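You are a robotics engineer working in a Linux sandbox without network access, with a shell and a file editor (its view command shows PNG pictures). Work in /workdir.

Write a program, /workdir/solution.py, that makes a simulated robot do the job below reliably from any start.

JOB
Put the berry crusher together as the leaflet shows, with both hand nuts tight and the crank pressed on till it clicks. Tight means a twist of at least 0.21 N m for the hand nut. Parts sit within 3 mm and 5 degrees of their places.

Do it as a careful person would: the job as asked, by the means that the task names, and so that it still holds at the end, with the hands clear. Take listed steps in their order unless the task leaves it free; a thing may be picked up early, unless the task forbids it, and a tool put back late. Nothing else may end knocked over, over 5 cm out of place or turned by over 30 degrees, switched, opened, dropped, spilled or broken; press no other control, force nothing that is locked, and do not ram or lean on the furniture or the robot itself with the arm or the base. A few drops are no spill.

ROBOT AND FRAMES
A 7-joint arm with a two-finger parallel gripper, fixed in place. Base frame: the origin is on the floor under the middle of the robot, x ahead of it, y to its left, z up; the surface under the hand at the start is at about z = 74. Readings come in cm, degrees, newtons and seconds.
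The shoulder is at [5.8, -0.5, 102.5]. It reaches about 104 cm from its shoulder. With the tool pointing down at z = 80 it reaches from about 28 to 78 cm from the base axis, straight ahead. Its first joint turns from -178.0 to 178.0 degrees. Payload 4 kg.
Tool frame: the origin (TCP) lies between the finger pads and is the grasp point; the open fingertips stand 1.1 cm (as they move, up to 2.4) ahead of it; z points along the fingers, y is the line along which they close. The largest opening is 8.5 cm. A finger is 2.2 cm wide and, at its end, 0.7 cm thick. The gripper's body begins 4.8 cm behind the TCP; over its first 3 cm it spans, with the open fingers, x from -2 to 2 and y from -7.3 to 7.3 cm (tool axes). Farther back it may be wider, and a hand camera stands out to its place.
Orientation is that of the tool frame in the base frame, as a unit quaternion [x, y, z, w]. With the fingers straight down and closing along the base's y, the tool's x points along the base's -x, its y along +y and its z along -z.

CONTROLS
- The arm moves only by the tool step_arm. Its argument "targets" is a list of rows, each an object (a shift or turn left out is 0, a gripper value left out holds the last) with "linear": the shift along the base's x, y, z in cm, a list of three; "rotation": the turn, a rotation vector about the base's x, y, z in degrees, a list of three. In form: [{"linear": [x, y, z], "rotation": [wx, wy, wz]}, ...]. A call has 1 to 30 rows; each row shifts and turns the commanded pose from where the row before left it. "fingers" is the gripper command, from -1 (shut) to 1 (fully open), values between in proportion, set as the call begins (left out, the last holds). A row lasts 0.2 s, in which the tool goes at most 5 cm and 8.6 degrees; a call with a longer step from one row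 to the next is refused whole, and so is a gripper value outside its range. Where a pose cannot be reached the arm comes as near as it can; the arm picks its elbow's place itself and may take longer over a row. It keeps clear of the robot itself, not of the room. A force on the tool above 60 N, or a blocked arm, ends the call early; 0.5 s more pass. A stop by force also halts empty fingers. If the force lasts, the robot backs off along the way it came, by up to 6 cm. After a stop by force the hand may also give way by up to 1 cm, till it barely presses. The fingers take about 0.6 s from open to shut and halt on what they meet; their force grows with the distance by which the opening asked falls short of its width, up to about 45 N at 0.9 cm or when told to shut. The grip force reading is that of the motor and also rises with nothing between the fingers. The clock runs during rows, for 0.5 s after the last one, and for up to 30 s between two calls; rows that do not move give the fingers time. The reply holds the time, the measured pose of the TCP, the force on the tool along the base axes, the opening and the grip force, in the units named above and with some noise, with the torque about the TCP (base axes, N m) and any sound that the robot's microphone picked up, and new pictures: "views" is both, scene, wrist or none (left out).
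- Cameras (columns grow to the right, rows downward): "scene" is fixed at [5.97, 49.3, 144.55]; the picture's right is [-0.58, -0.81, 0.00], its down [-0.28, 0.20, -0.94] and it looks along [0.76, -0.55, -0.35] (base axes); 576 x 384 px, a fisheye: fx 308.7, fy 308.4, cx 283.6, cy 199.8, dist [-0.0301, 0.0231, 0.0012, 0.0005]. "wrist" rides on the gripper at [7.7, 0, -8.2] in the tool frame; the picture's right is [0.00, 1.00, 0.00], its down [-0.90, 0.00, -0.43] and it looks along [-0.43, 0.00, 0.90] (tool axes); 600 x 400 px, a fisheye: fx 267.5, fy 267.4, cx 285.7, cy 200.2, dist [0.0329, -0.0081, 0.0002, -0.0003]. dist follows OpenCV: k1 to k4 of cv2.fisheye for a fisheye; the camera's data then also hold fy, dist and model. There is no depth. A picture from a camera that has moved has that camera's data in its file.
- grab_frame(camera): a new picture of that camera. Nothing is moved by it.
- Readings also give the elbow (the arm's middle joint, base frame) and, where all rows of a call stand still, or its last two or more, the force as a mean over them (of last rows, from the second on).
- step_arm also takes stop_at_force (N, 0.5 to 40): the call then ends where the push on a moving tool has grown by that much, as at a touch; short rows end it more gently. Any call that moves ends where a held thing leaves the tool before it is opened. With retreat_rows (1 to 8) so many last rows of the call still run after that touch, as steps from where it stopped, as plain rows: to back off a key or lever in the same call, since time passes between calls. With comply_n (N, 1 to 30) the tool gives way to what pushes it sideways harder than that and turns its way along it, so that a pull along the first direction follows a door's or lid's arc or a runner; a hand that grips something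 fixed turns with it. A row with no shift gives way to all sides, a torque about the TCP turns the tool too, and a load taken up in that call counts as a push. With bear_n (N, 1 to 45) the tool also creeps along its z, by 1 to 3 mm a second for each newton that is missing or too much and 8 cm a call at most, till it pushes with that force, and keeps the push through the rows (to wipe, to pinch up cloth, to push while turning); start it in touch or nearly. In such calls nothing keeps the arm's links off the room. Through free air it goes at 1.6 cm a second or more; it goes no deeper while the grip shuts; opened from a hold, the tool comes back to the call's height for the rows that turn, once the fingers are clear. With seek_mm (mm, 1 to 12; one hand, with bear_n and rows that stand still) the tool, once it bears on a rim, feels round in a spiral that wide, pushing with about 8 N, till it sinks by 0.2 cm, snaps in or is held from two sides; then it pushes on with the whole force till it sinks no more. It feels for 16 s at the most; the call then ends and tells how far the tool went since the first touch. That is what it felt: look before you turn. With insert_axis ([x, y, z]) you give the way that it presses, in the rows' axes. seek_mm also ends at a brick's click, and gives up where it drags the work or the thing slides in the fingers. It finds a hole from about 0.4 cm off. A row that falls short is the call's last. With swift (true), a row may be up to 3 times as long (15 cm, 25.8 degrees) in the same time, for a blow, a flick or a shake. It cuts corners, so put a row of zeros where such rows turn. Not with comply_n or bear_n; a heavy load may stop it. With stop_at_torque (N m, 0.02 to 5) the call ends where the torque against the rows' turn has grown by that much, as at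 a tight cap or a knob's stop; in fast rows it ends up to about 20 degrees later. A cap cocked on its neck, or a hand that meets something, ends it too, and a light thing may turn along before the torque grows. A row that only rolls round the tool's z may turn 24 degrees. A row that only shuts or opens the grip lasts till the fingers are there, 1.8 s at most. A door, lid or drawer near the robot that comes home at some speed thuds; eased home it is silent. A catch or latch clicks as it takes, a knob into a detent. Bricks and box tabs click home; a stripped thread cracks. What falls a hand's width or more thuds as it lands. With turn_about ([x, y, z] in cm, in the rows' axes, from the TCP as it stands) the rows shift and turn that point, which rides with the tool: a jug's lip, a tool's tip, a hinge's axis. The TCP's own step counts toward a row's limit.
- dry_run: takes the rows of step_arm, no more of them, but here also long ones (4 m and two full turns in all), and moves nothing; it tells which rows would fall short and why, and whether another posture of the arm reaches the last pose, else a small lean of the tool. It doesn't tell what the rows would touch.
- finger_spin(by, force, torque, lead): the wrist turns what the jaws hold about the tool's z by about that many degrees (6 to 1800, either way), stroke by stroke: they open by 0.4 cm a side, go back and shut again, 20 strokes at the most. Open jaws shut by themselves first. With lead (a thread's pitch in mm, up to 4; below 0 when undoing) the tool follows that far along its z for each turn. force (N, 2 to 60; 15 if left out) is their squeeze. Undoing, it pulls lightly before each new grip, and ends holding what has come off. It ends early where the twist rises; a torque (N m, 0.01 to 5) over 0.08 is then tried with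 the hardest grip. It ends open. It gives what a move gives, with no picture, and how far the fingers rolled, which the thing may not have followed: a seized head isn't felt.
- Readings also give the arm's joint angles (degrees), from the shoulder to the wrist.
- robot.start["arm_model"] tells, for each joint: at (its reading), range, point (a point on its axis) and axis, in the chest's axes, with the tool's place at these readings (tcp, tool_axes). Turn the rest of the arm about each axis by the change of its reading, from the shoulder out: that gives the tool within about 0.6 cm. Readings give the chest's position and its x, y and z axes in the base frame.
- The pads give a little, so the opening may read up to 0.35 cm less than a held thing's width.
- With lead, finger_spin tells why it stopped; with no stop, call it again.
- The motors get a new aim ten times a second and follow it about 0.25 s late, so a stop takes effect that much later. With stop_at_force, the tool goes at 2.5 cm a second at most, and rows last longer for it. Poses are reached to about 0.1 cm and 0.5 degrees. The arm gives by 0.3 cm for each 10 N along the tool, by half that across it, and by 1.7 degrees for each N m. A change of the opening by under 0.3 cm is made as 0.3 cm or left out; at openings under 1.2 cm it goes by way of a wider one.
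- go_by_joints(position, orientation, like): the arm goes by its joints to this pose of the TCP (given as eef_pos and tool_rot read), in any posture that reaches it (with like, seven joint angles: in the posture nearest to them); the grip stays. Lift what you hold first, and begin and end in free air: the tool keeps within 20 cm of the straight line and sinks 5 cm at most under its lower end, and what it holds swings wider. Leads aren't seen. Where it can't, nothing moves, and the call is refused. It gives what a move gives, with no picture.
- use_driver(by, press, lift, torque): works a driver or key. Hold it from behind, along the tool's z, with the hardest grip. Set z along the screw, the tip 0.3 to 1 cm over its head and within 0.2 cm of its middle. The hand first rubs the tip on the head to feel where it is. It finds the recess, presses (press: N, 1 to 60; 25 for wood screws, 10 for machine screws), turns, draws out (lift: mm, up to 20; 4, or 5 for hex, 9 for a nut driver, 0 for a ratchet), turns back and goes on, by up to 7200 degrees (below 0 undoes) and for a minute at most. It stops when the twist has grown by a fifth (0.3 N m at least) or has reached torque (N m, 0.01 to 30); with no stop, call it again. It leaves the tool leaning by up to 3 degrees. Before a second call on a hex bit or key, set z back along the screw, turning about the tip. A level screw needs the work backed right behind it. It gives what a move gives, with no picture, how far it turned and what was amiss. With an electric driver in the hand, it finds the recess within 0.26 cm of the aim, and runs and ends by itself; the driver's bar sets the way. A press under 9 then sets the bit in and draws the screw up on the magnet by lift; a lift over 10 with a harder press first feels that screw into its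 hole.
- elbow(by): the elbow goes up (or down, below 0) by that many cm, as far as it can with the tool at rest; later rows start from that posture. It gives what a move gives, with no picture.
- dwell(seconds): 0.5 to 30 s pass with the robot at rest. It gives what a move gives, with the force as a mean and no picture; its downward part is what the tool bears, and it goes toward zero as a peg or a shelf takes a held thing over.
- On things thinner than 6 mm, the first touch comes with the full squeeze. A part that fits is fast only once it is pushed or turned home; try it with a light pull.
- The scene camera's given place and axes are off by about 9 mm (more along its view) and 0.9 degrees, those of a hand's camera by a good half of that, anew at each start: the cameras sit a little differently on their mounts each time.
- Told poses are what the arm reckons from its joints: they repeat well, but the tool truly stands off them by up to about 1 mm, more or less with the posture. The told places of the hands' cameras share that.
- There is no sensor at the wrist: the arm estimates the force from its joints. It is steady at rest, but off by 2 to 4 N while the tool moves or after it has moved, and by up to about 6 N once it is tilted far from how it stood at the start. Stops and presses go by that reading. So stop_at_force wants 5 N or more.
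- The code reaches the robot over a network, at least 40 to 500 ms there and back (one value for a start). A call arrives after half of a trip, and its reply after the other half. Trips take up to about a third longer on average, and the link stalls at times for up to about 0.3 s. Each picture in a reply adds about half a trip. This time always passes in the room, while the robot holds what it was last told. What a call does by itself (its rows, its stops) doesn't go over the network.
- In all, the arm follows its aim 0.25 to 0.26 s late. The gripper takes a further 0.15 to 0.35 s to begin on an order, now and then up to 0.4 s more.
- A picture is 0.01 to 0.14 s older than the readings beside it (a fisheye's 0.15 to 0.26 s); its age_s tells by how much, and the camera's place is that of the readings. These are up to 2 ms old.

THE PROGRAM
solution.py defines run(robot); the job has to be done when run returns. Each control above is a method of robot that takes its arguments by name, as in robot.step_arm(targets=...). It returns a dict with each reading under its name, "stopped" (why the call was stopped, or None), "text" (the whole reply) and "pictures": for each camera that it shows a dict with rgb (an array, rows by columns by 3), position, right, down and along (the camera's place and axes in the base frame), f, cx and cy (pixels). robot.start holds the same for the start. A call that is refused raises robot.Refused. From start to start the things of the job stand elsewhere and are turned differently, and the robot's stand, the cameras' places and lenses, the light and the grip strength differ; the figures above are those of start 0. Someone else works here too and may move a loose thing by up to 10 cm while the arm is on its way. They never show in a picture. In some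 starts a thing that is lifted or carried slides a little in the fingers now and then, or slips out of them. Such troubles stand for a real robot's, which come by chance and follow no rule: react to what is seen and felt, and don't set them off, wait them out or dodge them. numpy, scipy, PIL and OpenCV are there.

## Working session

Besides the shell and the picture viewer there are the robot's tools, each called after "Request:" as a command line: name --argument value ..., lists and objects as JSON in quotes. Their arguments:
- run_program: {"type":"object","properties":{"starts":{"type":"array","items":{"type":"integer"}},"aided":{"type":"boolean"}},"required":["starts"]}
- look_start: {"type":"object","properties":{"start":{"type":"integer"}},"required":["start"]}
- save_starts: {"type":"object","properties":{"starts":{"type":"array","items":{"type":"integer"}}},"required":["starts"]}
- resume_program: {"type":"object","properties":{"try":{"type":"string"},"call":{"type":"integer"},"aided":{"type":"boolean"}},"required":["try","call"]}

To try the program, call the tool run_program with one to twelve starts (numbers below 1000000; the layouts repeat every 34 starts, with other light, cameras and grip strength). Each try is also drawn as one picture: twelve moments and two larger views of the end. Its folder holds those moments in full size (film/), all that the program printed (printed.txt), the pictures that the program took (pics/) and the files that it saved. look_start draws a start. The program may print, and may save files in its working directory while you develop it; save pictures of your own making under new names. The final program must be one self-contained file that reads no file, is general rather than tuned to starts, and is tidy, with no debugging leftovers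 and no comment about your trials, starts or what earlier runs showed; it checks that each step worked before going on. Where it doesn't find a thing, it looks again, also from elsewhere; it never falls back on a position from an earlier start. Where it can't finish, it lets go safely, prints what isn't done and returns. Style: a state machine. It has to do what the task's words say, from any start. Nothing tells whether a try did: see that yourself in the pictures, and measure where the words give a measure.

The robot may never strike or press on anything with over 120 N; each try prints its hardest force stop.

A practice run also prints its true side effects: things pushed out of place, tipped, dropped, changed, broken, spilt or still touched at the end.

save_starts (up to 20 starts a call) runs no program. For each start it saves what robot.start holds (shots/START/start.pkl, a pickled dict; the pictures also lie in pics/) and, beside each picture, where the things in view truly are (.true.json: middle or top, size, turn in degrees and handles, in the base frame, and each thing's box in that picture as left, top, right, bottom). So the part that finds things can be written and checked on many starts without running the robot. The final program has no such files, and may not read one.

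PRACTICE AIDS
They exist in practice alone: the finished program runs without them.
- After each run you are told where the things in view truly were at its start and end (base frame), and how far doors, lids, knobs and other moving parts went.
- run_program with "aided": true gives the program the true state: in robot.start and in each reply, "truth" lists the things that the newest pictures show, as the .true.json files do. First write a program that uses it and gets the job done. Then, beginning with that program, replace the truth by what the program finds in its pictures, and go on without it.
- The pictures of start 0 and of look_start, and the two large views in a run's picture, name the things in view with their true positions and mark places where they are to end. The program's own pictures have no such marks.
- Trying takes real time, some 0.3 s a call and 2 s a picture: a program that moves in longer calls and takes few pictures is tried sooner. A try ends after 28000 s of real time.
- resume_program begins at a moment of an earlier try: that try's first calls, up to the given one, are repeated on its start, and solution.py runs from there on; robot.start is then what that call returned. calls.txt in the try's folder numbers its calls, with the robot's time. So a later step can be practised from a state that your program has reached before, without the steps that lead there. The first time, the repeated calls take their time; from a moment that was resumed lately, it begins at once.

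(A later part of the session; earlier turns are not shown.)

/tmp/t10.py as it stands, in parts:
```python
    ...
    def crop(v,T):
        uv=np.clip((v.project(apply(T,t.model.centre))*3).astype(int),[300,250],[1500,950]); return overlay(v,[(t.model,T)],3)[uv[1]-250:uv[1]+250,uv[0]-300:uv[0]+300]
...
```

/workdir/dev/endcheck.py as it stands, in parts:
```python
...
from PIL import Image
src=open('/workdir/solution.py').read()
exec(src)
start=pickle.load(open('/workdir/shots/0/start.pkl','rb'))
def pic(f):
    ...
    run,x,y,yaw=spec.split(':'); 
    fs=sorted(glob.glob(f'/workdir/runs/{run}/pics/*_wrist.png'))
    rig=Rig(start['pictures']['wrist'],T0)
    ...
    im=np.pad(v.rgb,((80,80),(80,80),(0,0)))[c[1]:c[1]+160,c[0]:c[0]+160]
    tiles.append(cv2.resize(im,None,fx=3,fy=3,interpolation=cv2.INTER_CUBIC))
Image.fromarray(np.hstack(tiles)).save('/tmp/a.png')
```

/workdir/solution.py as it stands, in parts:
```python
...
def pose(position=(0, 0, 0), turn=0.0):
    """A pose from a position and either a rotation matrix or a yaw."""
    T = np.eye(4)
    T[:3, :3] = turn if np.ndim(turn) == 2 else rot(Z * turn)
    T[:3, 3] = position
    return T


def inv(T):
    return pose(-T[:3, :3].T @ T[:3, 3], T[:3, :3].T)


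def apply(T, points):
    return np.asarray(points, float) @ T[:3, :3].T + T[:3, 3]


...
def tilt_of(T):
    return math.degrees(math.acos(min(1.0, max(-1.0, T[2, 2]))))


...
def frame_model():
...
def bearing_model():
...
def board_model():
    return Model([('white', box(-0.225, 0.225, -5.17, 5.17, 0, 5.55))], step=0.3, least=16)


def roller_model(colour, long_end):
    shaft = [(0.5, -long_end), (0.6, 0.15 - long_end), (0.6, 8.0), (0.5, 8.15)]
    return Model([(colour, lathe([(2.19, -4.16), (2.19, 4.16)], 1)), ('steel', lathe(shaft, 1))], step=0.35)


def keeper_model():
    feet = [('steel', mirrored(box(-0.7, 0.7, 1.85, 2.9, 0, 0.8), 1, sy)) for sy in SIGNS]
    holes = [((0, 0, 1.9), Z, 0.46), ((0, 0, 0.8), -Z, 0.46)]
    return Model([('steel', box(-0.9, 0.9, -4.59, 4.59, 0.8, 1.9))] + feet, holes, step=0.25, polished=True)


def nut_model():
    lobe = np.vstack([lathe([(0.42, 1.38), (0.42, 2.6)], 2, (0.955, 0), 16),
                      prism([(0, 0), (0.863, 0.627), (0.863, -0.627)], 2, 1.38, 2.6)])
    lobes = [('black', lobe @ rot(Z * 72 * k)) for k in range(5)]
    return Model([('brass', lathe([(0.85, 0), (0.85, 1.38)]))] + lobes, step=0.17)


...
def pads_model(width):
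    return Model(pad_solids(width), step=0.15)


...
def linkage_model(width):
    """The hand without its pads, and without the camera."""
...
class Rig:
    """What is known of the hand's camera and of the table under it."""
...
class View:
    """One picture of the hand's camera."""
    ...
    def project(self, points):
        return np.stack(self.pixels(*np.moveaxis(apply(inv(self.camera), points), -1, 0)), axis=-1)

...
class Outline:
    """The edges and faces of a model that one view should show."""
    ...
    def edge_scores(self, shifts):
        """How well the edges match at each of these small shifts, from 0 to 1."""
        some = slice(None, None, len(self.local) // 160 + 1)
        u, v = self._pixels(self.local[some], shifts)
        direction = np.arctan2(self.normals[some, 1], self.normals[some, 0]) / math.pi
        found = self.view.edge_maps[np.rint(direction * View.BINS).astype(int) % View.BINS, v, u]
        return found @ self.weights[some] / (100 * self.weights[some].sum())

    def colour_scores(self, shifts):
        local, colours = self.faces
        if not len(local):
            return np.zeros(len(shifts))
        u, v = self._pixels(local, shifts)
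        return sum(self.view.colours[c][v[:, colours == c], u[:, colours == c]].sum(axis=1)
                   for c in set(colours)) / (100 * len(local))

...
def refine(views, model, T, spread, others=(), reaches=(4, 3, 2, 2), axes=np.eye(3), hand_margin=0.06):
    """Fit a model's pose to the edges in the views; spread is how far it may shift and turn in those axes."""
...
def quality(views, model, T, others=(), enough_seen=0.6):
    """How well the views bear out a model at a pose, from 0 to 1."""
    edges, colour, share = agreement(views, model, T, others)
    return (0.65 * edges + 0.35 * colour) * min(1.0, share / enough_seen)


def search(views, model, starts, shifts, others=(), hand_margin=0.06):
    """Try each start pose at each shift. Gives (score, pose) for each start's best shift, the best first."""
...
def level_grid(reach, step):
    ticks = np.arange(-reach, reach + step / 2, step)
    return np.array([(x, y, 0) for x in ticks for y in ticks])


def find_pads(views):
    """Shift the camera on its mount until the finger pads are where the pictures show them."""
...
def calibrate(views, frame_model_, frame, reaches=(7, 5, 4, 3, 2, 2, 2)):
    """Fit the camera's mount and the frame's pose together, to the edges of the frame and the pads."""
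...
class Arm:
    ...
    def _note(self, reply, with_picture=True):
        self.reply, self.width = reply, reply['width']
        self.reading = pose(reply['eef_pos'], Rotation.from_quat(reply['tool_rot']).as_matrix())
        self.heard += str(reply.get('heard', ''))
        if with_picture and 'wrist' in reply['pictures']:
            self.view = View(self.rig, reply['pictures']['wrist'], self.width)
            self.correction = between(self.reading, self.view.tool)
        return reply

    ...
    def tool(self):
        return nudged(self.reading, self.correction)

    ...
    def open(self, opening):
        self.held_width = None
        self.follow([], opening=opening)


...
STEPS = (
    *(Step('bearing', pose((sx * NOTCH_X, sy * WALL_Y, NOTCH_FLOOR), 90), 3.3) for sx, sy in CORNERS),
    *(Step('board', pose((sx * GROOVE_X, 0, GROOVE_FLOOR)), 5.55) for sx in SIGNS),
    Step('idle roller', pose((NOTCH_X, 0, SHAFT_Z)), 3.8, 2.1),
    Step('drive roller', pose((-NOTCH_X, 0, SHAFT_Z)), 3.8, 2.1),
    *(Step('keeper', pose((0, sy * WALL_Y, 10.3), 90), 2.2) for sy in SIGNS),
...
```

```bash
cd /workdir && sed -i 's/Image.fromarray(np.hstack(tiles))/tiles+=[tiles[0]*0]*(-len(tiles)%4); Image.fromarray(np.vstack([np.hstack(tiles[k:k+4]) for k in range(0,len(tiles),4)])[::1,::1])/; s/fx=3,fy=3/fx=2,fy=2/' dev/endcheck.py && python3 dev/endcheck.py 045_start444:59:-8:0 045_start449:54.5:29:45 045_start454:54:-23:0 045_start459:64:-8:0 045_start464:54:2:0 045_start469:64:-8:0 045_start473:39.7:-43.9:-45 045_start479:64:-3:0 044_start408:59:-3:0 044_start418:59:7:0 044_start428:59:2:0 044_start438:59:-3:0
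```

```text
045_start444 frame [58.96 -7.95 74.09] -0.0 crank off [-0.01  0.04 -0.12] turn (x, y=swing, z=yaw) [-0.  -0.2  0.2] q 0.98 | q if yawed +9: 0.48 square: 0.96
045_start449 frame [54.52 29.06 74.02] 45.0 crank off [-0.02  0.04 -0.09] turn (x, y=swing, z=yaw) [ 0.1 -0.3 -0.4] q 0.98 | q if yawed +9: 0.45 square: 0.96
045_start454 frame [ 54.03 -23.03  73.95] -0.2 crank off [ 0.    0.05 -0.2 ] turn (x, y=swing, z=yaw) [-0.3 -0.1 -0.2] q 0.98 | q if yawed +9: 0.52 square: 0.96
045_start459 frame [64.11 -8.16 73.95] -0.3 crank off [-0.08  0.07 -0.18] turn (x, y=swing, z=yaw) [-0.1 -0.3 -0.7] q 0.98 | q if yawed +9: 0.45 square: 0.71
045_start464 frame [53.91  1.88 74.01] -0.1 crank off [-0.02  0.06 -0.16] turn (x, y=swing, z=yaw) [0.  0.2 0. ] q 0.99 | q if yawed +9: 0.48 square: 0.95
045_start469 frame [64.08 -8.03 74.01] -0.1 crank off [ 0.01  0.13 -0.22] turn (x, y=swing, z=yaw) [-0.6 -0.3 -0.2] q 0.98 | q if yawed +9: 0.51 square: 0.92
045_start473 frame [ 39.66 -43.94  73.96] -45.0 crank off [-0.15  0.03 -0.08] turn (x, y=swing, z=yaw) [ 0.1 -0.  -0.6] q 0.98 | q if yawed +9: 0.43 square: 0.39
045_start479 frame [63.92 -3.11 73.98] -0.1 crank off [ 0.    0.03 -0.02] turn (x, y=swing, z=yaw) [0.7 2.8 0.4] q 0.97 | q if yawed +9: 0.36 square: 0.5
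044_start408 frame [58.92 -2.93 73.92] 0.1 crank off [-0.05  0.05 -0.08] turn (x, y=swing, z=yaw) [-0.  -0.4 -0.5] q 0.98 | q if yawed +9: 0.47 square: 0.88
044_start418 frame [59.03  7.03 73.95] -0.1 crank off [-0.02  0.07 -0.06] turn (x, y=swing, z=yaw) [ 0.2 -3.   0. ] q 0.96 | q if yawed +9: 0.63 square: 0.66
044_start428 frame [59.05  2.   73.97] -0.0 crank off [-0.    0.07 -0.09] turn (x, y=swing, z=yaw) [-0.2  0.   0.2] q 0.98 | q if yawed +9: 0.48 square: 0.97
044_start438 frame [59.12 -3.14 74.03] -0.1 crank off [-0.02  0.02 -0.19] turn (x, y=swing, z=yaw) [-0.  -2.2  0.2] q 0.97 | q if yawed +9: 0.57 square: 0.61
```

View /tmp/a.png

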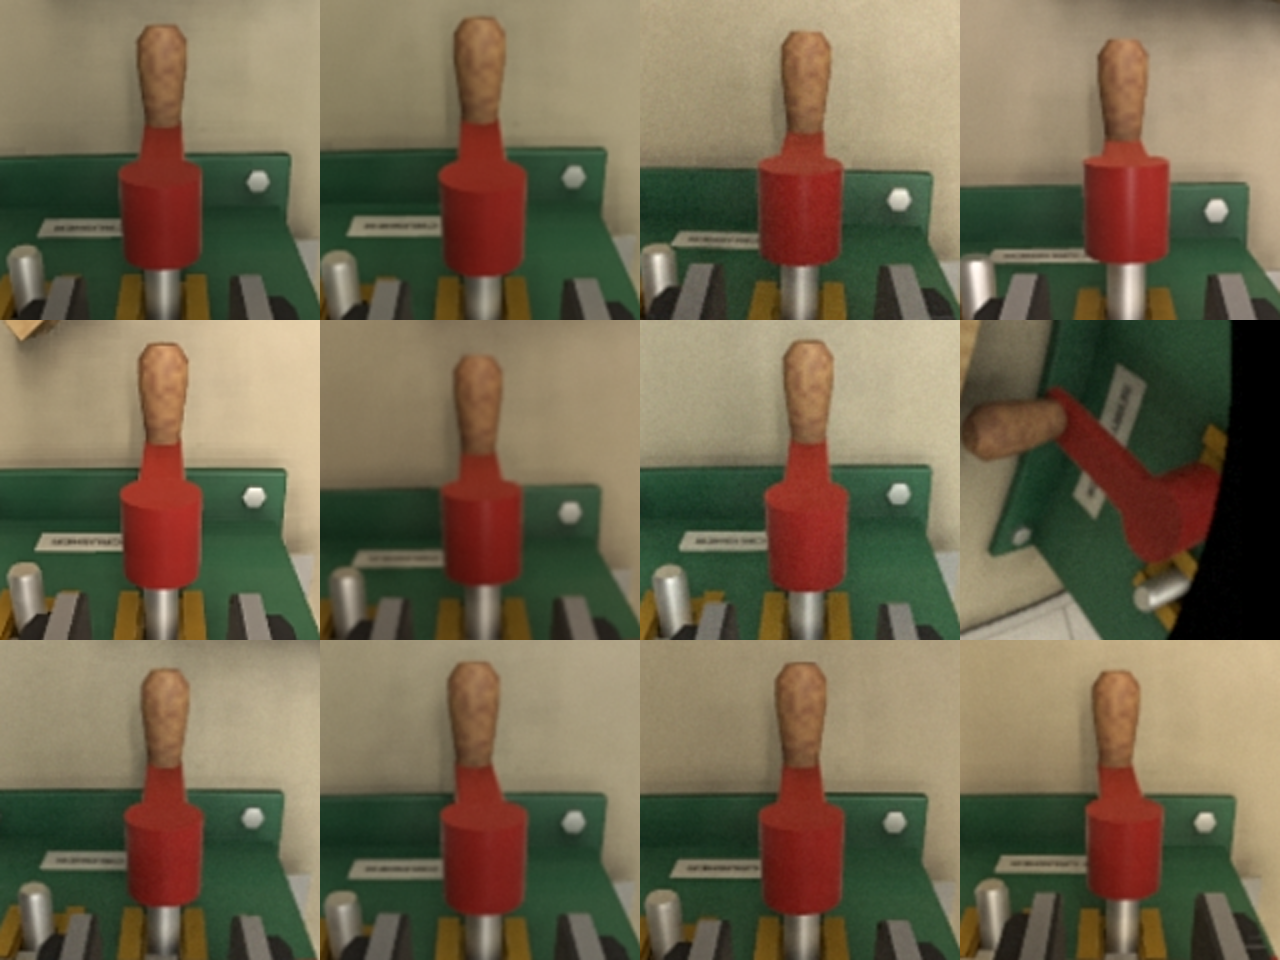

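```bash
cd /workdir && cat > dev/widths.py <<'P'
"""widths.py RUN...: finger opening in each wrist picture, to spot slips in runs without a log"""
import sys, json, glob, os, pickle
from PIL import Image
exec(open('/workdir/solution.py').read())
start=pickle.load(open('/workdir/shots/0/start.pkl','rb'))
def pic(f):
    d=json.load(open(f[:-4]+'.json')); d['rgb']=np.array(Image.open(f).convert('RGB')); return d
T0=pose(start['eef_pos'],Rotation.from_quat(start['tool_rot']).as_matrix())
W=[0.0,0.5,1.1,1.3,1.8,2.0,2.2,2.6,2.8,3.0,3.2,3.4,3.8,4.0,4.2,4.4,4.8,5.0,5.2,5.6,5.8,6.4,7.0,7.6,8.4,8.5]
for run in sys.argv[1:]:
    fs=sorted(glob.glob(f'/workdir/runs/{run}/pics/*_wrist.png'))
    rig=Rig(start['pictures']['wrist'],T0)
    views=[View(rig,pic(f),8.5) for f in fs[:2]]
    rig.table_colour=views[1].table
    find_pads(views)
    out=[]; sh=np.array(list(itertools.product((-.06,0,.06),repeat=3)))
    for f in fs[14:]:
        v=View(rig,pic(f),8.5); best=(-1,0)
        for w in W:
            v.width=w
            o=Outline(v,pads_model(w),v.tool,[(linkage_model(w),v.tool)],None)
            if len(o.uv)>10: best=max(best,((o.edge_scores(sh)+.5*o.colour_scores(sh)).max(),w))
        out.append((os.path.basename(f)[:3],best[1],v.tool[2,3]-74))
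    print(run,'|',' '.join(f'{n}:{w:g}@{z:.0f}' for n,w,z in out))
P
python3 dev/widths.py 044_start441 045_start454
```

```text
044_start441 | 026:3.8@22 028:3.8@10 032:2@4 034:0@22 037:4.2@25 038:4.2@25 041:4.2@9 043:4.2@9 045:4.2@9 047:4@22 049:3.8@10 052:2@4 055:2@16 060:2.8@16 062:3.8@22 063:3.8@10 067:2@4 069:0@22 072:4.2@25 074:4.2@25 077:4.2@8 080:4.2@8 083:4.2@8 084:3.8@22 086:3.8@10 089:2@4 091:2@16 096:2.8@16 097:4.8@22 099:4.8@9 100:4.8@25 101:4.8@25 104:4.8@9 106:4.8@9 109:4.8@9 112:4.8@22 113:4.8@9 116:4@3 118:4@6 123:4@8 124:4@22 125:4@10 129:2@4 131:2@17 135:2.8@16 136:4.8@22 138:4.8@9 141:4@3 144:3@5 149:4@7 150:4.8@22 151:4.8@7 154:3@2 158:3@6 162:4@7 164:4@22 165:4@10 168:2@4 172:2@17 176:2.8@17 177:2.2@22 178:2.2@13 182:0.5@7 184:0.5@19 188:1.3@17 189:1.3@20 190:2.2@22 192:2.2@13 195:0.5@7 197:0.5@19 201:1.3@17 202:1.3@19 204:5.8@22 205:5.8@11 208:4.2@5 210:4.4@17 214:5.2@19 215:5.8@22 217:5.8@11 220:4.2@5 222:4.2@17 226:5.2@18 227:3.4@22 228:3.4@9 232:1.8@4 234:1.8@18 238:2.6@19 239:2.6@22 240:2.6@8 244:1.8@3 247:1.8@6 251:2.6@8 252:3.4@22 253:3.4@10 256:1.8@4 260:1.8@18 264:2.6@19 265:4.2@22 266:4.2@10 269:2.6@4 271:0@22 273:4.2@25 275:4.2@25 276:4.2@16 277:4.2@19 278:4.2@10 279:4.2@22 280:4.2@10 284:2.6@4 286:2.6@19 300:4@21 301:4.2@22 302:4.2@10 305:2.6@4 307:2.6@6 312:3.4@8 313:4.2@22 314:4.2@10 317:2.6@4 319:2.6@19 333:3.8@21 334:8.4@22 335:8.4@12 338:8.4@6 341:8.4@22 345:8.5@22 346:4.2@22 347:4.2@16 351:2.6@10 353:3.4@15 359:3.4@17 360:3.4@17
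045_start454 | 025:3.8@22 027:3.8@10 031:2@4 033:2@16 039:2.8@16 040:3.8@22 042:3.8@10 046:3@4 048:2@17 054:2.8@17 055:3.8@22 057:3.8@10 060:2@4 063:2@16 068:2.8@17 070:3.8@22 071:3.8@10 075:3@4 077:2@17 082:2.8@16 084:2.2@22 085:2.2@13 089:0.5@7 091:0.5@19 096:1.3@17 098:1.3@20 099:2.2@22 100:2.2@13 104:0.5@7 106:0.5@19 111:1.3@17 112:1.3@19 113:5.8@22 114:5.8@11 118:3@5 120:4.2@17 125:5.2@18 126:5.8@22 127:5.8@10 131:4.2@5 133:4.2@17 138:5.2@18 139:3.4@22 140:3.4@9 143:1.8@3 146:1.8@18 150:2.6@19 151:3.4@22 153:3.4@9 156:1.8@3 158:1.8@18 163:2.6@18 164:4.2@22 165:4.2@10 168:2.6@4 171:2.6@19 185:3.8@21 186:4.2@22 188:4.2@10 191:2.6@4 193:2.6@19 207:3.8@21 208:8.5@22 209:8.5@12 212:8.5@6 215:0@22 219:8.4@22 220:4.2@22 221:4.2@16 224:2.6@10 226:3.4@15 233:3.4@17 234:3.4@17
```

```bash
cd /workdir && (python3 dev/widths.py $(ls runs | grep '^044_') > /tmp/w44.txt & python3 dev/widths.py $(ls runs | grep '^045_') > /tmp/w45.txt; wait) && python3 - <<'P'
import re
for l in open('/tmp/w44.txt').readlines()+open('/tmp/w45.txt').readlines():
    run,seq=l.split(' | '); s=[(a,float(w),int(z)) for a,w,z in re.findall(r'(\d+):([\d.]+)@(-?\d+)',seq)]
    slips=[(s[i-1][0],'held',s[i-2][1],'w',s[i-1][1]) for i in range(2,len(s)-1) if s[i][2]==25 and s[i+1][2]==25 and s[i-1][2]!=25]
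    print(run,len(s),slips)
P
```

```text
044_start408 77 []
044_start413 90 [('026', 'held', 3.8, 'w', 3.8), ('102', 'held', 0.5, 'w', 0.5)]
044_start418 79 []
044_start423 78 []
044_start428 79 [('211', 'held', 3.8, 'w', 8.4)]
044_start433 87 [('064', 'held', 2.6, 'w', 0.0)]
044_start438 119 [('081', 'held', 2.0, 'w', 0.0), ('164', 'held', 3.4, 'w', 1.8), ('203', 'held', 3.4, 'w', 1.8)]
044_start441 132 [('034', 'held', 2.0, 'w', 0.0), ('069', 'held', 2.0, 'w', 0.0), ('099', 'held', 4.8, 'w', 4.8), ('271', 'held', 2.6, 'w', 0.0)]
045_start444 113 [('048', 'held', 3.0, 'w', 0.0)]
045_start449 106 [('176', 'held', 1.8, 'w', 0.0), ('272', 'held', 8.5, 'w', 8.4)]
045_start454 73 []
045_start459 82 []
045_start464 73 []
045_start469 83 []
045_start473 84 []
045_start479 88 [('090', 'held', 2.2, 'w', 0.5)]
```

```bash
cd /workdir && python3 - <<'P'
import glob,os,numpy as np
from PIL import Image, ImageDraw
ev=[('044_start413','026'),('044_start413','102'),('044_start428','211'),('044_start438','164'),('044_start438','203'),('044_start441','099'),('045_start449','272'),('045_start479','090')]
rows=[]
for run,n in ev:
    fs=sorted(glob.glob(f'runs/{run}/pics/*_wrist.png')); i=[os.path.basename(f)[:3] for f in fs].index(n)
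    row=[]
    for f in [fs[k] for k in (i-1,i,i+1,i+3,i+4)]:
        im=Image.open(f).convert('RGB').crop((60,0,520,400)).resize((276,240)); ImageDraw.Draw(im).text((4,4),run[-3:]+':'+os.path.basename(f)[:3],fill=(255,0,255)); row.append(np.array(im))
    rows.append(np.hstack(row))
Image.fromarray(np.vstack(rows[:4])).save('/tmp/a.png'); Image.fromarray(np.vstack(rows[4:])).save('/tmp/b.png')
P
grep 438 /tmp/w44.txt; grep -E "449|479|444" /tmp/w45.txt
```

```text
044_start438 | 025:3.8@22 027:3.8@10 031:2@4 035:2@17 041:2.8@17 042:3.8@22 044:3.8@10 048:2.6@4 053:2@17 058:2.8@17 059:3.8@22 061:3.8@10 064:2@4 067:2@17 072:2.8@17 074:3.8@22 075:3.8@10 079:2@4 081:0@16 083:4.2@25 085:4.2@25 087:4.2@12 089:4.2@18 090:4.2@12 094:3.8@22 095:3.8@10 099:3@4 101:2@17 106:2.8@17 107:2.2@22 108:2.2@13 112:0.5@7 114:0.5@19 119:1.3@17 120:1.3@20 121:2.2@22 122:2.2@13 126:0.5@7 128:0.5@19 133:1.3@16 134:1.3@19 135:5.8@22 136:5.8@11 140:4.2@5 142:4.2@17 146:5.2@19 147:5.8@22 149:5.8@11 152:4.2@5 154:4.2@17 159:5.2@19 160:3.4@22 161:3.4@9 164:1.8@4 168:4.2@25 169:4.2@25 170:4.2@11 171:4.2@7 173:4.2@7 174:3.4@22 176:3.4@9 179:1.8@4 181:1.8@18 185:2.6@19 186:3.4@22 188:3.4@9 191:1.8@3 193:1.8@5 197:2.8@8 198:3.4@22 200:3.4@7 203:1.8@3 206:4.4@25 207:4.2@25 208:4.2@11 210:4.2@7 211:4.2@7 212:3.4@22 214:3.4@7 217:1.8@3 220:1.8@11 224:2.8@11 228:3.4@22 229:3.4@11 232:1.8@6 235:1.8@5 240:2.6@6 242:3.4@22 243:3.4@10 246:1.8@4 248:1.8@18 252:2.6@19 254:4.2@22 255:4.2@10 258:2.6@4 260:2.6@19 274:3.8@21 275:4.2@22 276:4@9 279:2.6@4 281:2.6@6 286:3.4@8 287:4.2@22 288:4@10 291:2.6@4 293:2.6@19 307:3.8@21 308:8.4@22 309:8.4@12 312:8.4@6 314:8.4@22 318:8.4@22 319:4.2@22 321:4.2@16 324:2.6@10 326:2.6@15 332:3.4@17 333:3.4@17 334:3.4@17
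045_start444 | 025:3.8@22 027:3.8@10 031:2.6@4 033:2@17 039:2.8@17 040:3.8@22 042:3.8@10 046:3@4 048:0@19 051:4.4@25 052:4.2@25 055:4.2@9 057:4.2@9 058:4.2@9 060:3.8@22 062:3.8@10 065:3@4 068:3@17 073:2.8@17 074:4.8@22 075:4.8@9 079:8.4@4 081:3@6 086:4@8 087:4@22 089:4@10 092:3@4 094:2.8@17 099:2.8@17 100:4.8@22 102:4.8@9 105:3@4 110:0@6 114:4@8 115:4@22 117:4@10 120:3@4 123:3@17 128:2.8@17 129:2.2@22 130:2.2@13 134:0.5@7 136:0.5@19 141:1.3@17 143:1.3@20 144:2.2@22 145:2.2@13 149:0.5@7 151:0.5@19 156:1.3@17 157:1.3@20 158:5.8@22 159:5.8@11 162:4.2@5 164:4.2@17 169:5.2@19 170:5.8@22 171:5.8@11 174:4.2@5 177:4.2@17 181:5.2@19 182:3.4@22 183:3.4@10 187:1.8@4 189:1.8@18 193:2.6@19 194:3.4@22 196:3.4@10 199:1.8@4 201:1.8@18 205:2.6@19 206:4.2@22 208:4.2@10 211:2.6@4 213:2.6@19 227:3.8@21 228:4.2@22 229:4.2@10 233:2.6@4 235:2.6@6 239:3.4@9 240:4.2@22 241:4.2@10 244:2.6@4 246:2.6@19 247:2.6@6 252:3.4@9 253:4.2@22 254:4.2@10 257:2.6@4 259:2.6@19 260:2.6@6 264:3.4@9 265:4.2@22 267:4.2@10 270:2.6@4 272:2.6@19 286:4@21 287:8.5@22 288:8.5@12 291:8.4@6 293:8.4@22 298:8.5@23 300:3.2@22 301:3.2@11 304:1.3@5 307:2@10 309:4.2@22 310:4.2@16 313:2.6@10 315:3.8@15 322:3.4@17 323:3.4@17
045_start449 | 024:3.8@22 026:3.8@10 030:2.8@4 034:2.8@16 040:2.8@17 041:3.8@22 043:3.8@10 047:2.8@4 050:2.8@17 056:2.8@17 057:3.8@22 058:3.8@10 062:3@4 065:2.8@17 070:2.8@16 071:3.8@22 073:3.8@10 076:2.8@4 081:2.8@16 086:2.8@16 087:2.2@22 089:2.2@13 092:0.5@7 094:0.5@19 099:1.3@17 101:1.3@20 102:2.2@22 103:2.2@13 107:0.5@7 109:0.5@19 114:1.3@16 115:1.3@19 116:5.8@22 117:5.8@11 121:4.2@5 123:4.2@17 128:5.2@18 129:5.8@22 130:5.8@11 133:4.2@5 136:4.2@17 140:5.2@18 141:3.4@22 143:3.4@9 146:1.8@4 149:1.8@18 150:1.8@6 155:2.6@9 156:3.4@22 157:3.4@9 160:1.8@4 163:1.8@18 167:2.6@19 168:3.4@22 170:3.4@9 173:1.8@4 176:0@22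 179:4.2@25 180:4.2@25 183:4.2@9 184:4.2@9 185:4.2@9 188:3.4@22 189:3.4@10 193:1.8@3 195:1.8@18 199:2.6@19 200:4.2@22 202:4.2@10 205:2.6@4 207:2.6@6 211:3.4@9 212:4.2@22 214:4.2@10 217:2.6@4 219:2.6@19 233:4@21 234:4.2@22 235:4.2@9 239:2.6@4 241:2.6@6 245:3.4@8 246:4.2@22 247:4.2@10 250:3.4@4 252:2.6@19 267:3.8@21 268:8.5@22 269:8.5@12 272:8.4@6 276:8.5@25 278:8.5@25 279:8.5@19 280:8.5@19 281:8.5@19 282:8.5@22 283:8.5@12 286:8.4@6 288:8.5@22 293:8.4@22 294:4.4@22 295:4.4@16 298:2.6@10 301:3.4@15 307:3.4@17 308:3.4@17
045_start479 | 022:4@22 024:4@10 028:3@4 030:3@17 036:2.8@16 037:3.8@22 039:3.8@10 043:3@4 045:2.8@17 051:3@17 052:4@22 054:3.8@10 057:2@4 063:2.8@17 068:2.8@17 069:4@22 071:4@10 074:3@4 079:3@17 084:2.8@17 085:2.2@22 087:2.2@13 090:0.5@7 094:4.4@25 095:4.4@25 097:2.2@22 099:2.2@13 102:0.5@7 104:0.5@19 106:0.5@19 110:1.3@17 113:1.3@20 114:2.2@22 115:2.2@13 119:0.5@7 121:0.5@19 126:1.3@16 127:1.3@19 128:5.8@22 129:5.8@11 133:4.2@5 135:4.4@17 139:5.2@18 140:5.8@22 142:5.8@11 145:4.2@5 147:4.4@17 152:5.2@19 154:3.4@22 155:3.4@9 159:1.8@4 161:1.8@18 165:2.6@19 166:3.4@22 168:3.4@9 171:1.8@4 173:1.8@18 178:2.6@19 179:4.2@22 180:4.2@10 183:2.6@4 185:2.6@19 200:4@21 201:4.2@22 203:4.2@10 206:2.6@4 208:2.6@19 222:4@21 223:8.5@22 224:8.5@12 227:8.5@6 229:8.5@22 234:8.5@22 236:3.2@22 237:3.2@11 240:1.3@5 243:2@10 246:4.4@22 247:4.4@16 251:2.6@10 253:3.4@15 259:3.4@17 260:3.4@17 261:3.4@17 262:3.2@22 263:3.2@11 266:1.3@5 269:2@10
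```

View /tmp/a.png

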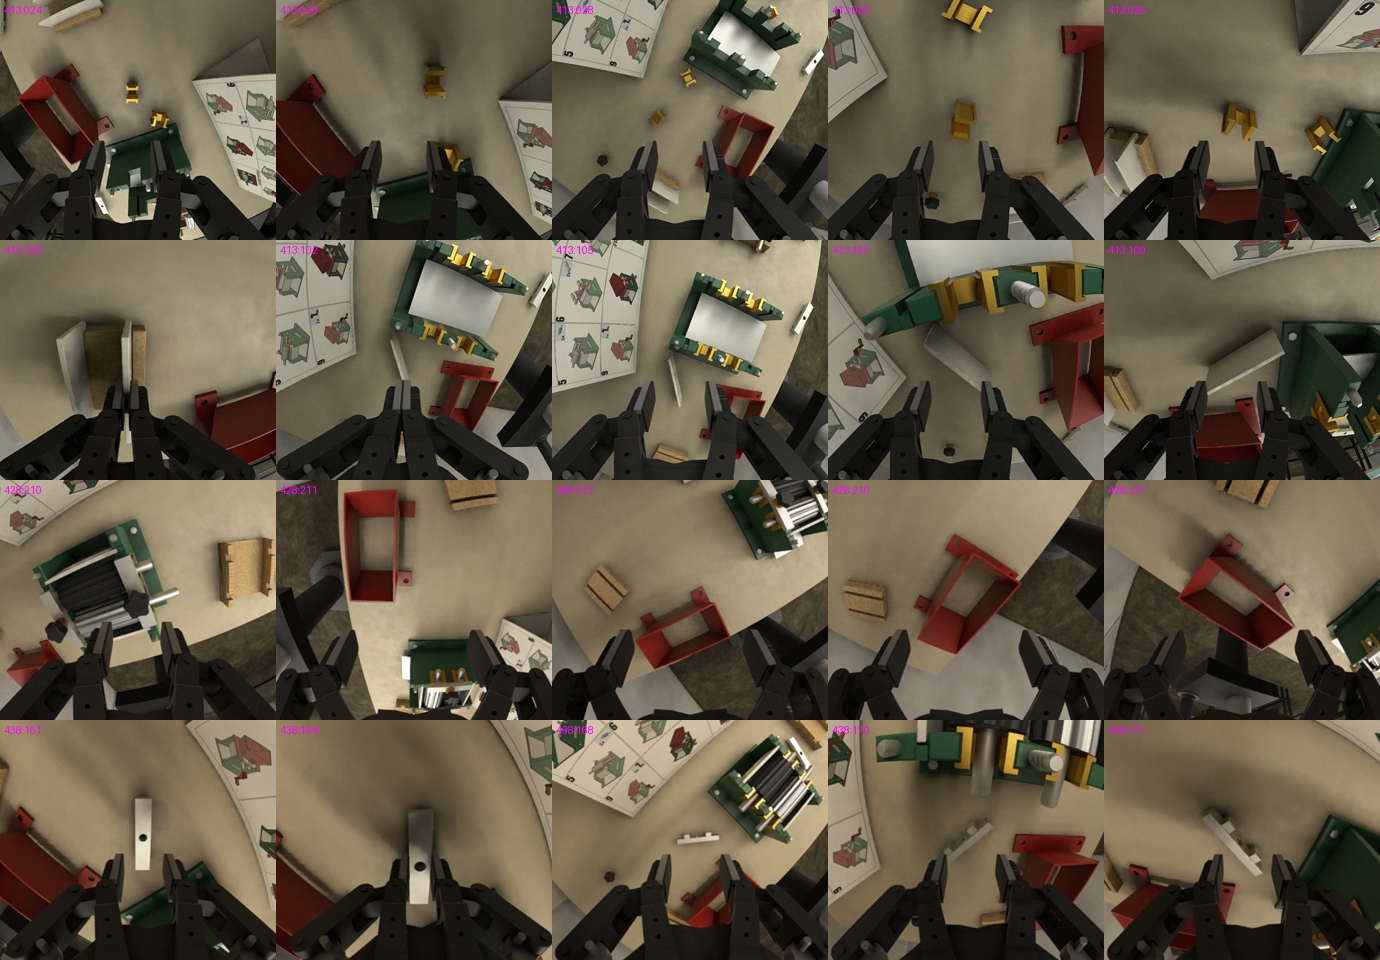

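View /tmp/b.png

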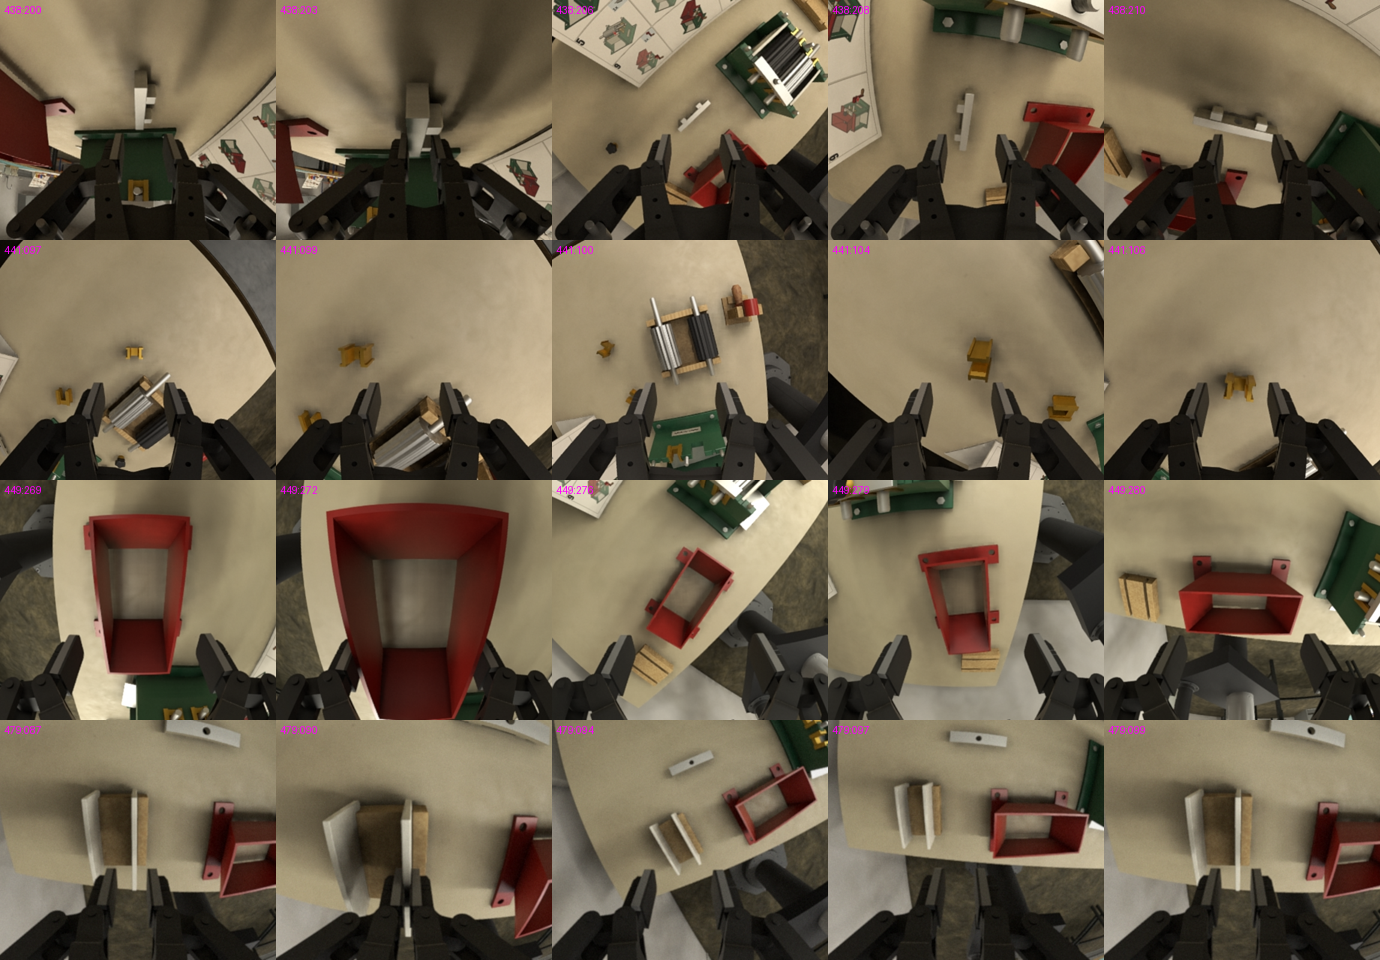

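```bash
cd /workdir && cat > dev/hidden.py <<'P'
"""hidden.py RUN:x:y:yaw ...: measure boards, keepers and nuts in the pictures taken before the hopper goes on"""
import sys, json, glob, os, pickle, re
from PIL import Image, ImageDraw
exec(open('/workdir/solution.py').read())
start=pickle.load(open('/workdir/shots/0/start.pkl','rb'))
def pic(f):
    d=json.load(open(f[:-4]+'.json')); d['rgb']=np.array(Image.open(f).convert('RGB')); return d
T0=pose(start['eef_pos'],Rotation.from_quat(start['tool_rot']).as_matrix())
seqs={l.split(' | ')[0]:[(a,float(w),int(z)) for a,w,z in re.findall(r'(\d+):([\d.]+)@(-?\d+)',l)] for f in glob.glob('/tmp/w4?.txt') for l in open(f)}
M={'bearing':bearing_model(),'board':board_model(),'idle roller':roller_model('black',8.15),'drive roller':roller_model('steel',10.15),'keeper':keeper_model(),'nut':nut_model()}
tiles=[]
for spec in sys.argv[2:]:
    run,x,y,yaw=spec.split(':')
    fs=sorted(glob.glob(f'/workdir/runs/{run}/pics/*_wrist.png'))
    rig=Rig(start['pictures']['wrist'],T0)
    views=[View(rig,pic(f),8.5) for f in fs[:7]]
    rig.table_colour=views[1].table; find_pads(views[:2])
    fm=frame_model(); F=pose((float(x),float(y),74),float(yaw))
    F=search([views[1]],fm,[F@pose(turn=a) for a in (-3,0,3)],level_grid(3,0.3))[0][1]
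    F=calibrate(views[1:],fm,refine([views[1]],fm,F,(2,2,1,.1,.1,10),reaches=(6,5,4,3,2)))
    P=lambda n,w: View(rig,pic(f'/workdir/runs/{run}/pics/{n}_wrist.png'),w)
    s=seqs[run]
    nuts=[P(n,3.9) for n,w,z in s if z==21 and w in (3.8,4.0)][-2:]
    later=[P(n,w) for n,w,z in s if w in (5.2,2.6) and z in (18,19)]
    allv=nuts+[P(n,w) for n,w,z in s if w==5.2 and z in (18,19)]
    txt=[]
    for k,st in enumerate(STEPS[:12]):
        if st.name not in ('board','nut'): continue
        m=M[st.name]; place=F@st.place
        others=[(fm,F)]+[(M[o.name],F@o.place) for j,o in enumerate(STEPS[:12]) if j!=k and (st.name=='nut' and o.name!='nut' or j<8)]
        vs=allv[2:] if st.name=='board' else nuts[k-10:]
        T=search(vs,m,[place@pose(turn=a) for a in (range(-36,36,6) if st.name=='nut' else [0])],level_grid(.1,.05),others)[0][1]
        T=refine(vs,m,T,(.3,.3,.4,3,3,4),others,reaches=(5,4,3,2,2))
        D=inv(place)@T
        txt.append(f'{st.name} {np.linalg.norm(D[:2,3]):.2f}/{D[2,3]:+.2f}/{tilt_of(D):.1f}° q{quality(vs,m,T,others,.3):.2f}')
    print(run[-3:],' | '.join(txt))
    v=nuts[-1]; c=v.project(apply(F,[(0,0,11)]))[0].astype(int)
    im=Image.fromarray(np.pad(v.rgb,((120,120),(120,120),(0,0)))[c[1]:c[1]+240,c[0]:c[0]+240]).resize((330,330)); ImageDraw.Draw(im).text((4,4),run[-3:],fill=(255,0,255))
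    tiles.append(np.array(im))
Image.fromarray(np.vstack([np.hstack(tiles[k:k+4]) for k in range(0,len(tiles),4)])).save(sys.argv[1])
P
python3 dev/hidden.py /tmp/h1.png 044_start408:59:-3:0 044_start413:59:-18:0 044_start418:59:7:0 044_start423:54:-8:0 044_start428:59:2:0 044_start433:59:-8:0 044_start438:59:-3:0 044_start441:54.5:22:45 > /tmp/h1.txt &
python3 dev/hidden.py /tmp/h2.png 045_start444:59:-8:0 045_start449:54.5:29:45 045_start454:54:-23:0 045_start459:64:-8:0 045_start464:54:2:0 045_start469:64:-8:0 045_start473:39.7:-43.9:-45 045_start479:64:-3:0 > /tmp/h2.txt; wait; cat /tmp/h1.txt /tmp/h2.txt
python3 -c "
from PIL import Image; import numpy as np
Image.fromarray(np.vstack([np.array(Image.open(f)) for f in ('/tmp/h1.png','/tmp/h2.png')])).save('/tmp/a.png')"; cmp solution.py runs/045_start479/solution.py && echo same file
```

```text
408 board 0.11/+0.04/0.5° q0.74 | board 0.09/+0.04/0.3° q0.68 | nut 0.03/-0.03/0.8° q0.84 | nut 0.03/-0.06/0.3° q0.87
413 board 0.06/-0.05/0.1° q0.72 | board 0.05/-0.02/0.2° q0.70 | nut 0.08/+0.00/1.1° q0.93 | nut 0.05/+0.06/0.7° q0.90
418 board 0.04/-0.03/0.4° q0.73 | board 0.09/-0.08/0.4° q0.69 | nut 0.04/+0.12/0.2° q0.87 | nut 0.09/-0.05/0.8° q0.86
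423 board 0.02/-0.05/0.2° q0.72 | board 0.06/-0.01/0.6° q0.66 | nut 0.05/-0.03/0.8° q0.96 | nut 0.06/+0.05/0.9° q0.87
428 board 0.04/-0.04/0.2° q0.72 | board 0.02/-0.01/0.4° q0.68 | nut 0.03/+0.06/0.5° q0.91 | nut 0.01/-0.03/0.7° q0.89
433 board 0.05/-0.01/0.7° q0.74 | board 0.17/+0.12/1.0° q0.65 | nut 0.10/-0.21/0.9° q0.89 | nut 0.08/-0.16/0.2° q0.85
438 board 0.05/-0.06/0.7° q0.69 | board 0.11/+0.02/0.6° q0.70 | nut 0.04/-0.04/1.0° q0.92 | nut 0.10/-0.11/0.7° q0.89
441 board 0.03/-0.10/0.4° q0.76 | board 0.11/+0.06/0.4° q0.64 | nut 0.02/-0.01/0.8° q0.93 | nut 0.03/-0.05/0.5° q0.87
444 board 0.03/-0.01/0.1° q0.69 | board 0.06/-0.00/0.1° q0.64 | nut 0.08/-0.06/0.3° q0.90 | nut 0.04/-0.02/1.0° q0.85
449 board 0.01/-0.04/0.4° q0.75 | board 0.03/+0.01/0.3° q0.70 | nut 0.06/+0.05/0.4° q0.90 | nut 0.01/-0.00/0.7° q0.88
454 board 0.07/+0.02/0.3° q0.70 | board 0.05/+0.05/0.3° q0.68 | nut 0.01/+0.05/0.4° q0.92 | nut 0.04/+0.01/1.2° q0.85
459 board 0.10/-0.09/0.9° q0.73 | board 0.01/-0.02/0.4° q0.69 | nut 0.08/-0.09/0.8° q0.90 | nut 0.02/+0.02/0.8° q0.90
464 board 0.12/-0.17/0.8° q0.73 | board 0.09/+0.00/0.3° q0.69 | nut 0.06/+0.07/0.3° q0.92 | nut 0.04/+0.02/0.7° q0.93
469 board 0.03/-0.02/0.6° q0.76 | board 0.09/+0.09/0.7° q0.66 | nut 0.18/-0.26/0.4° q0.88 | nut 0.15/-0.18/0.2° q0.86
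473 board 0.00/-0.03/0.2° q0.75 | board 0.08/+0.03/0.3° q0.64 | nut 0.02/+0.05/0.2° q0.86 | nut 0.03/-0.02/0.8° q0.89
479 board 0.03/-0.03/0.4° q0.72 | board 0.04/+0.00/0.3° q0.68 | nut 0.03/+0.06/0.9° q0.91 | nut 0.11/-0.14/0.2° q0.90
same file
```

View /tmp/a.png

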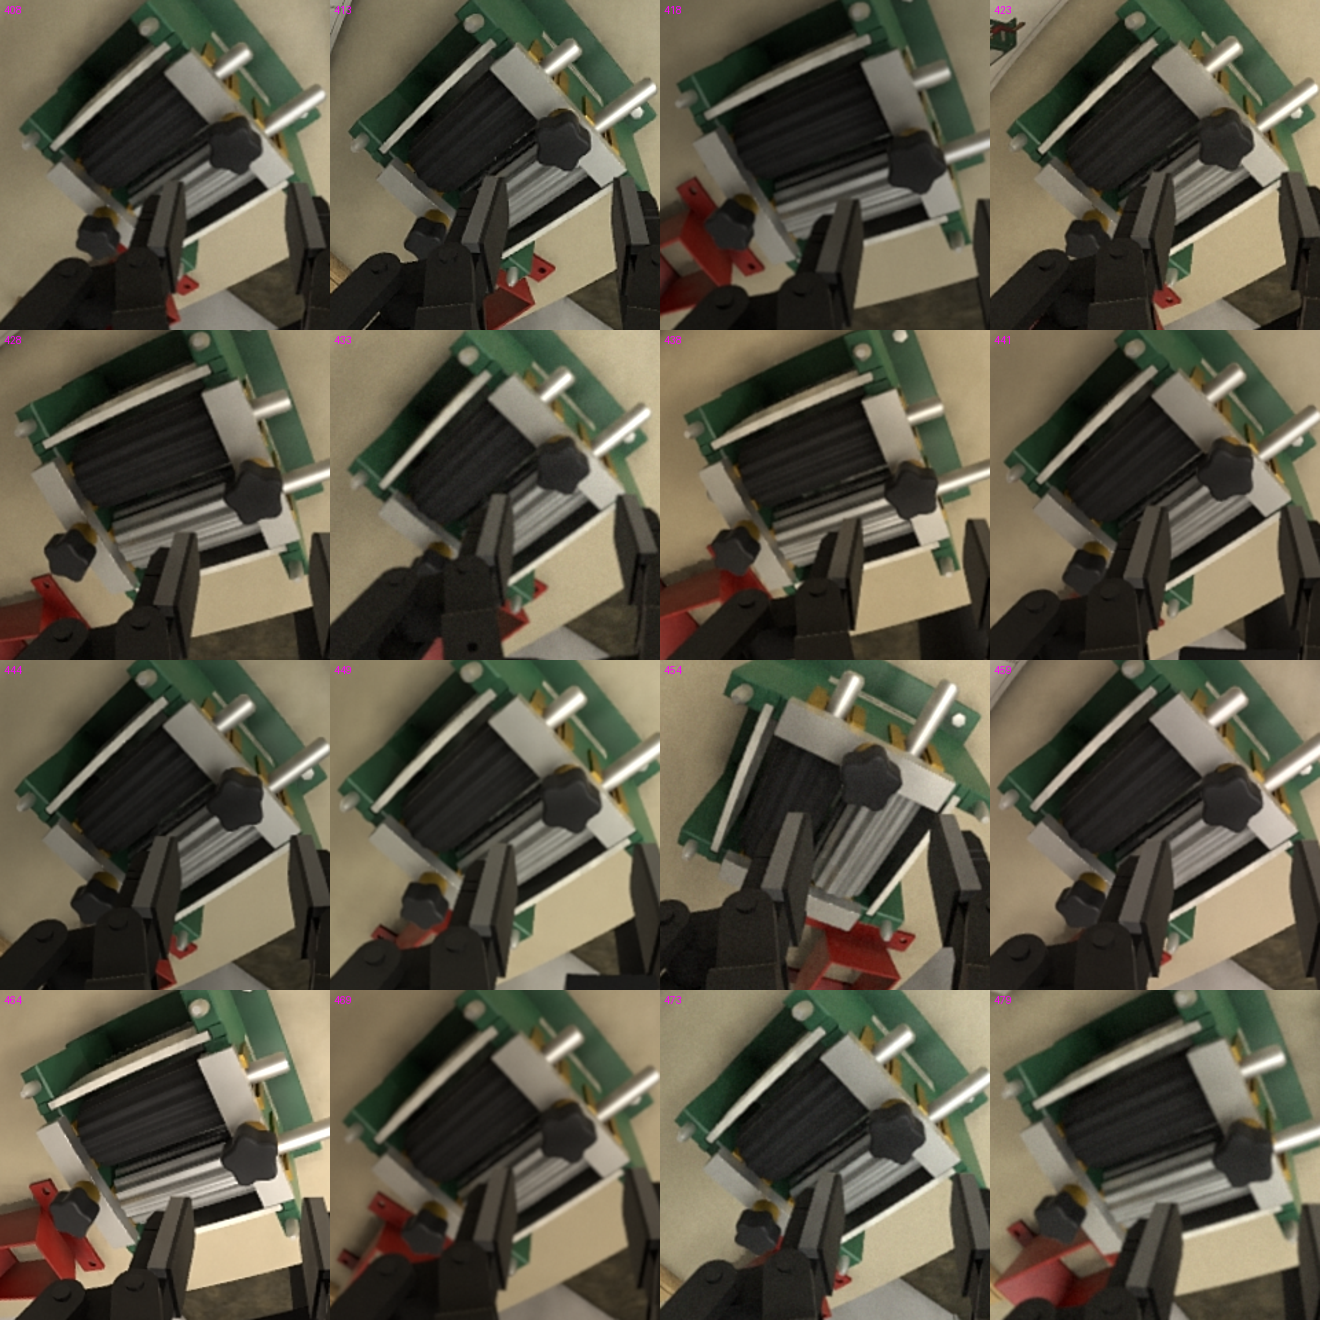

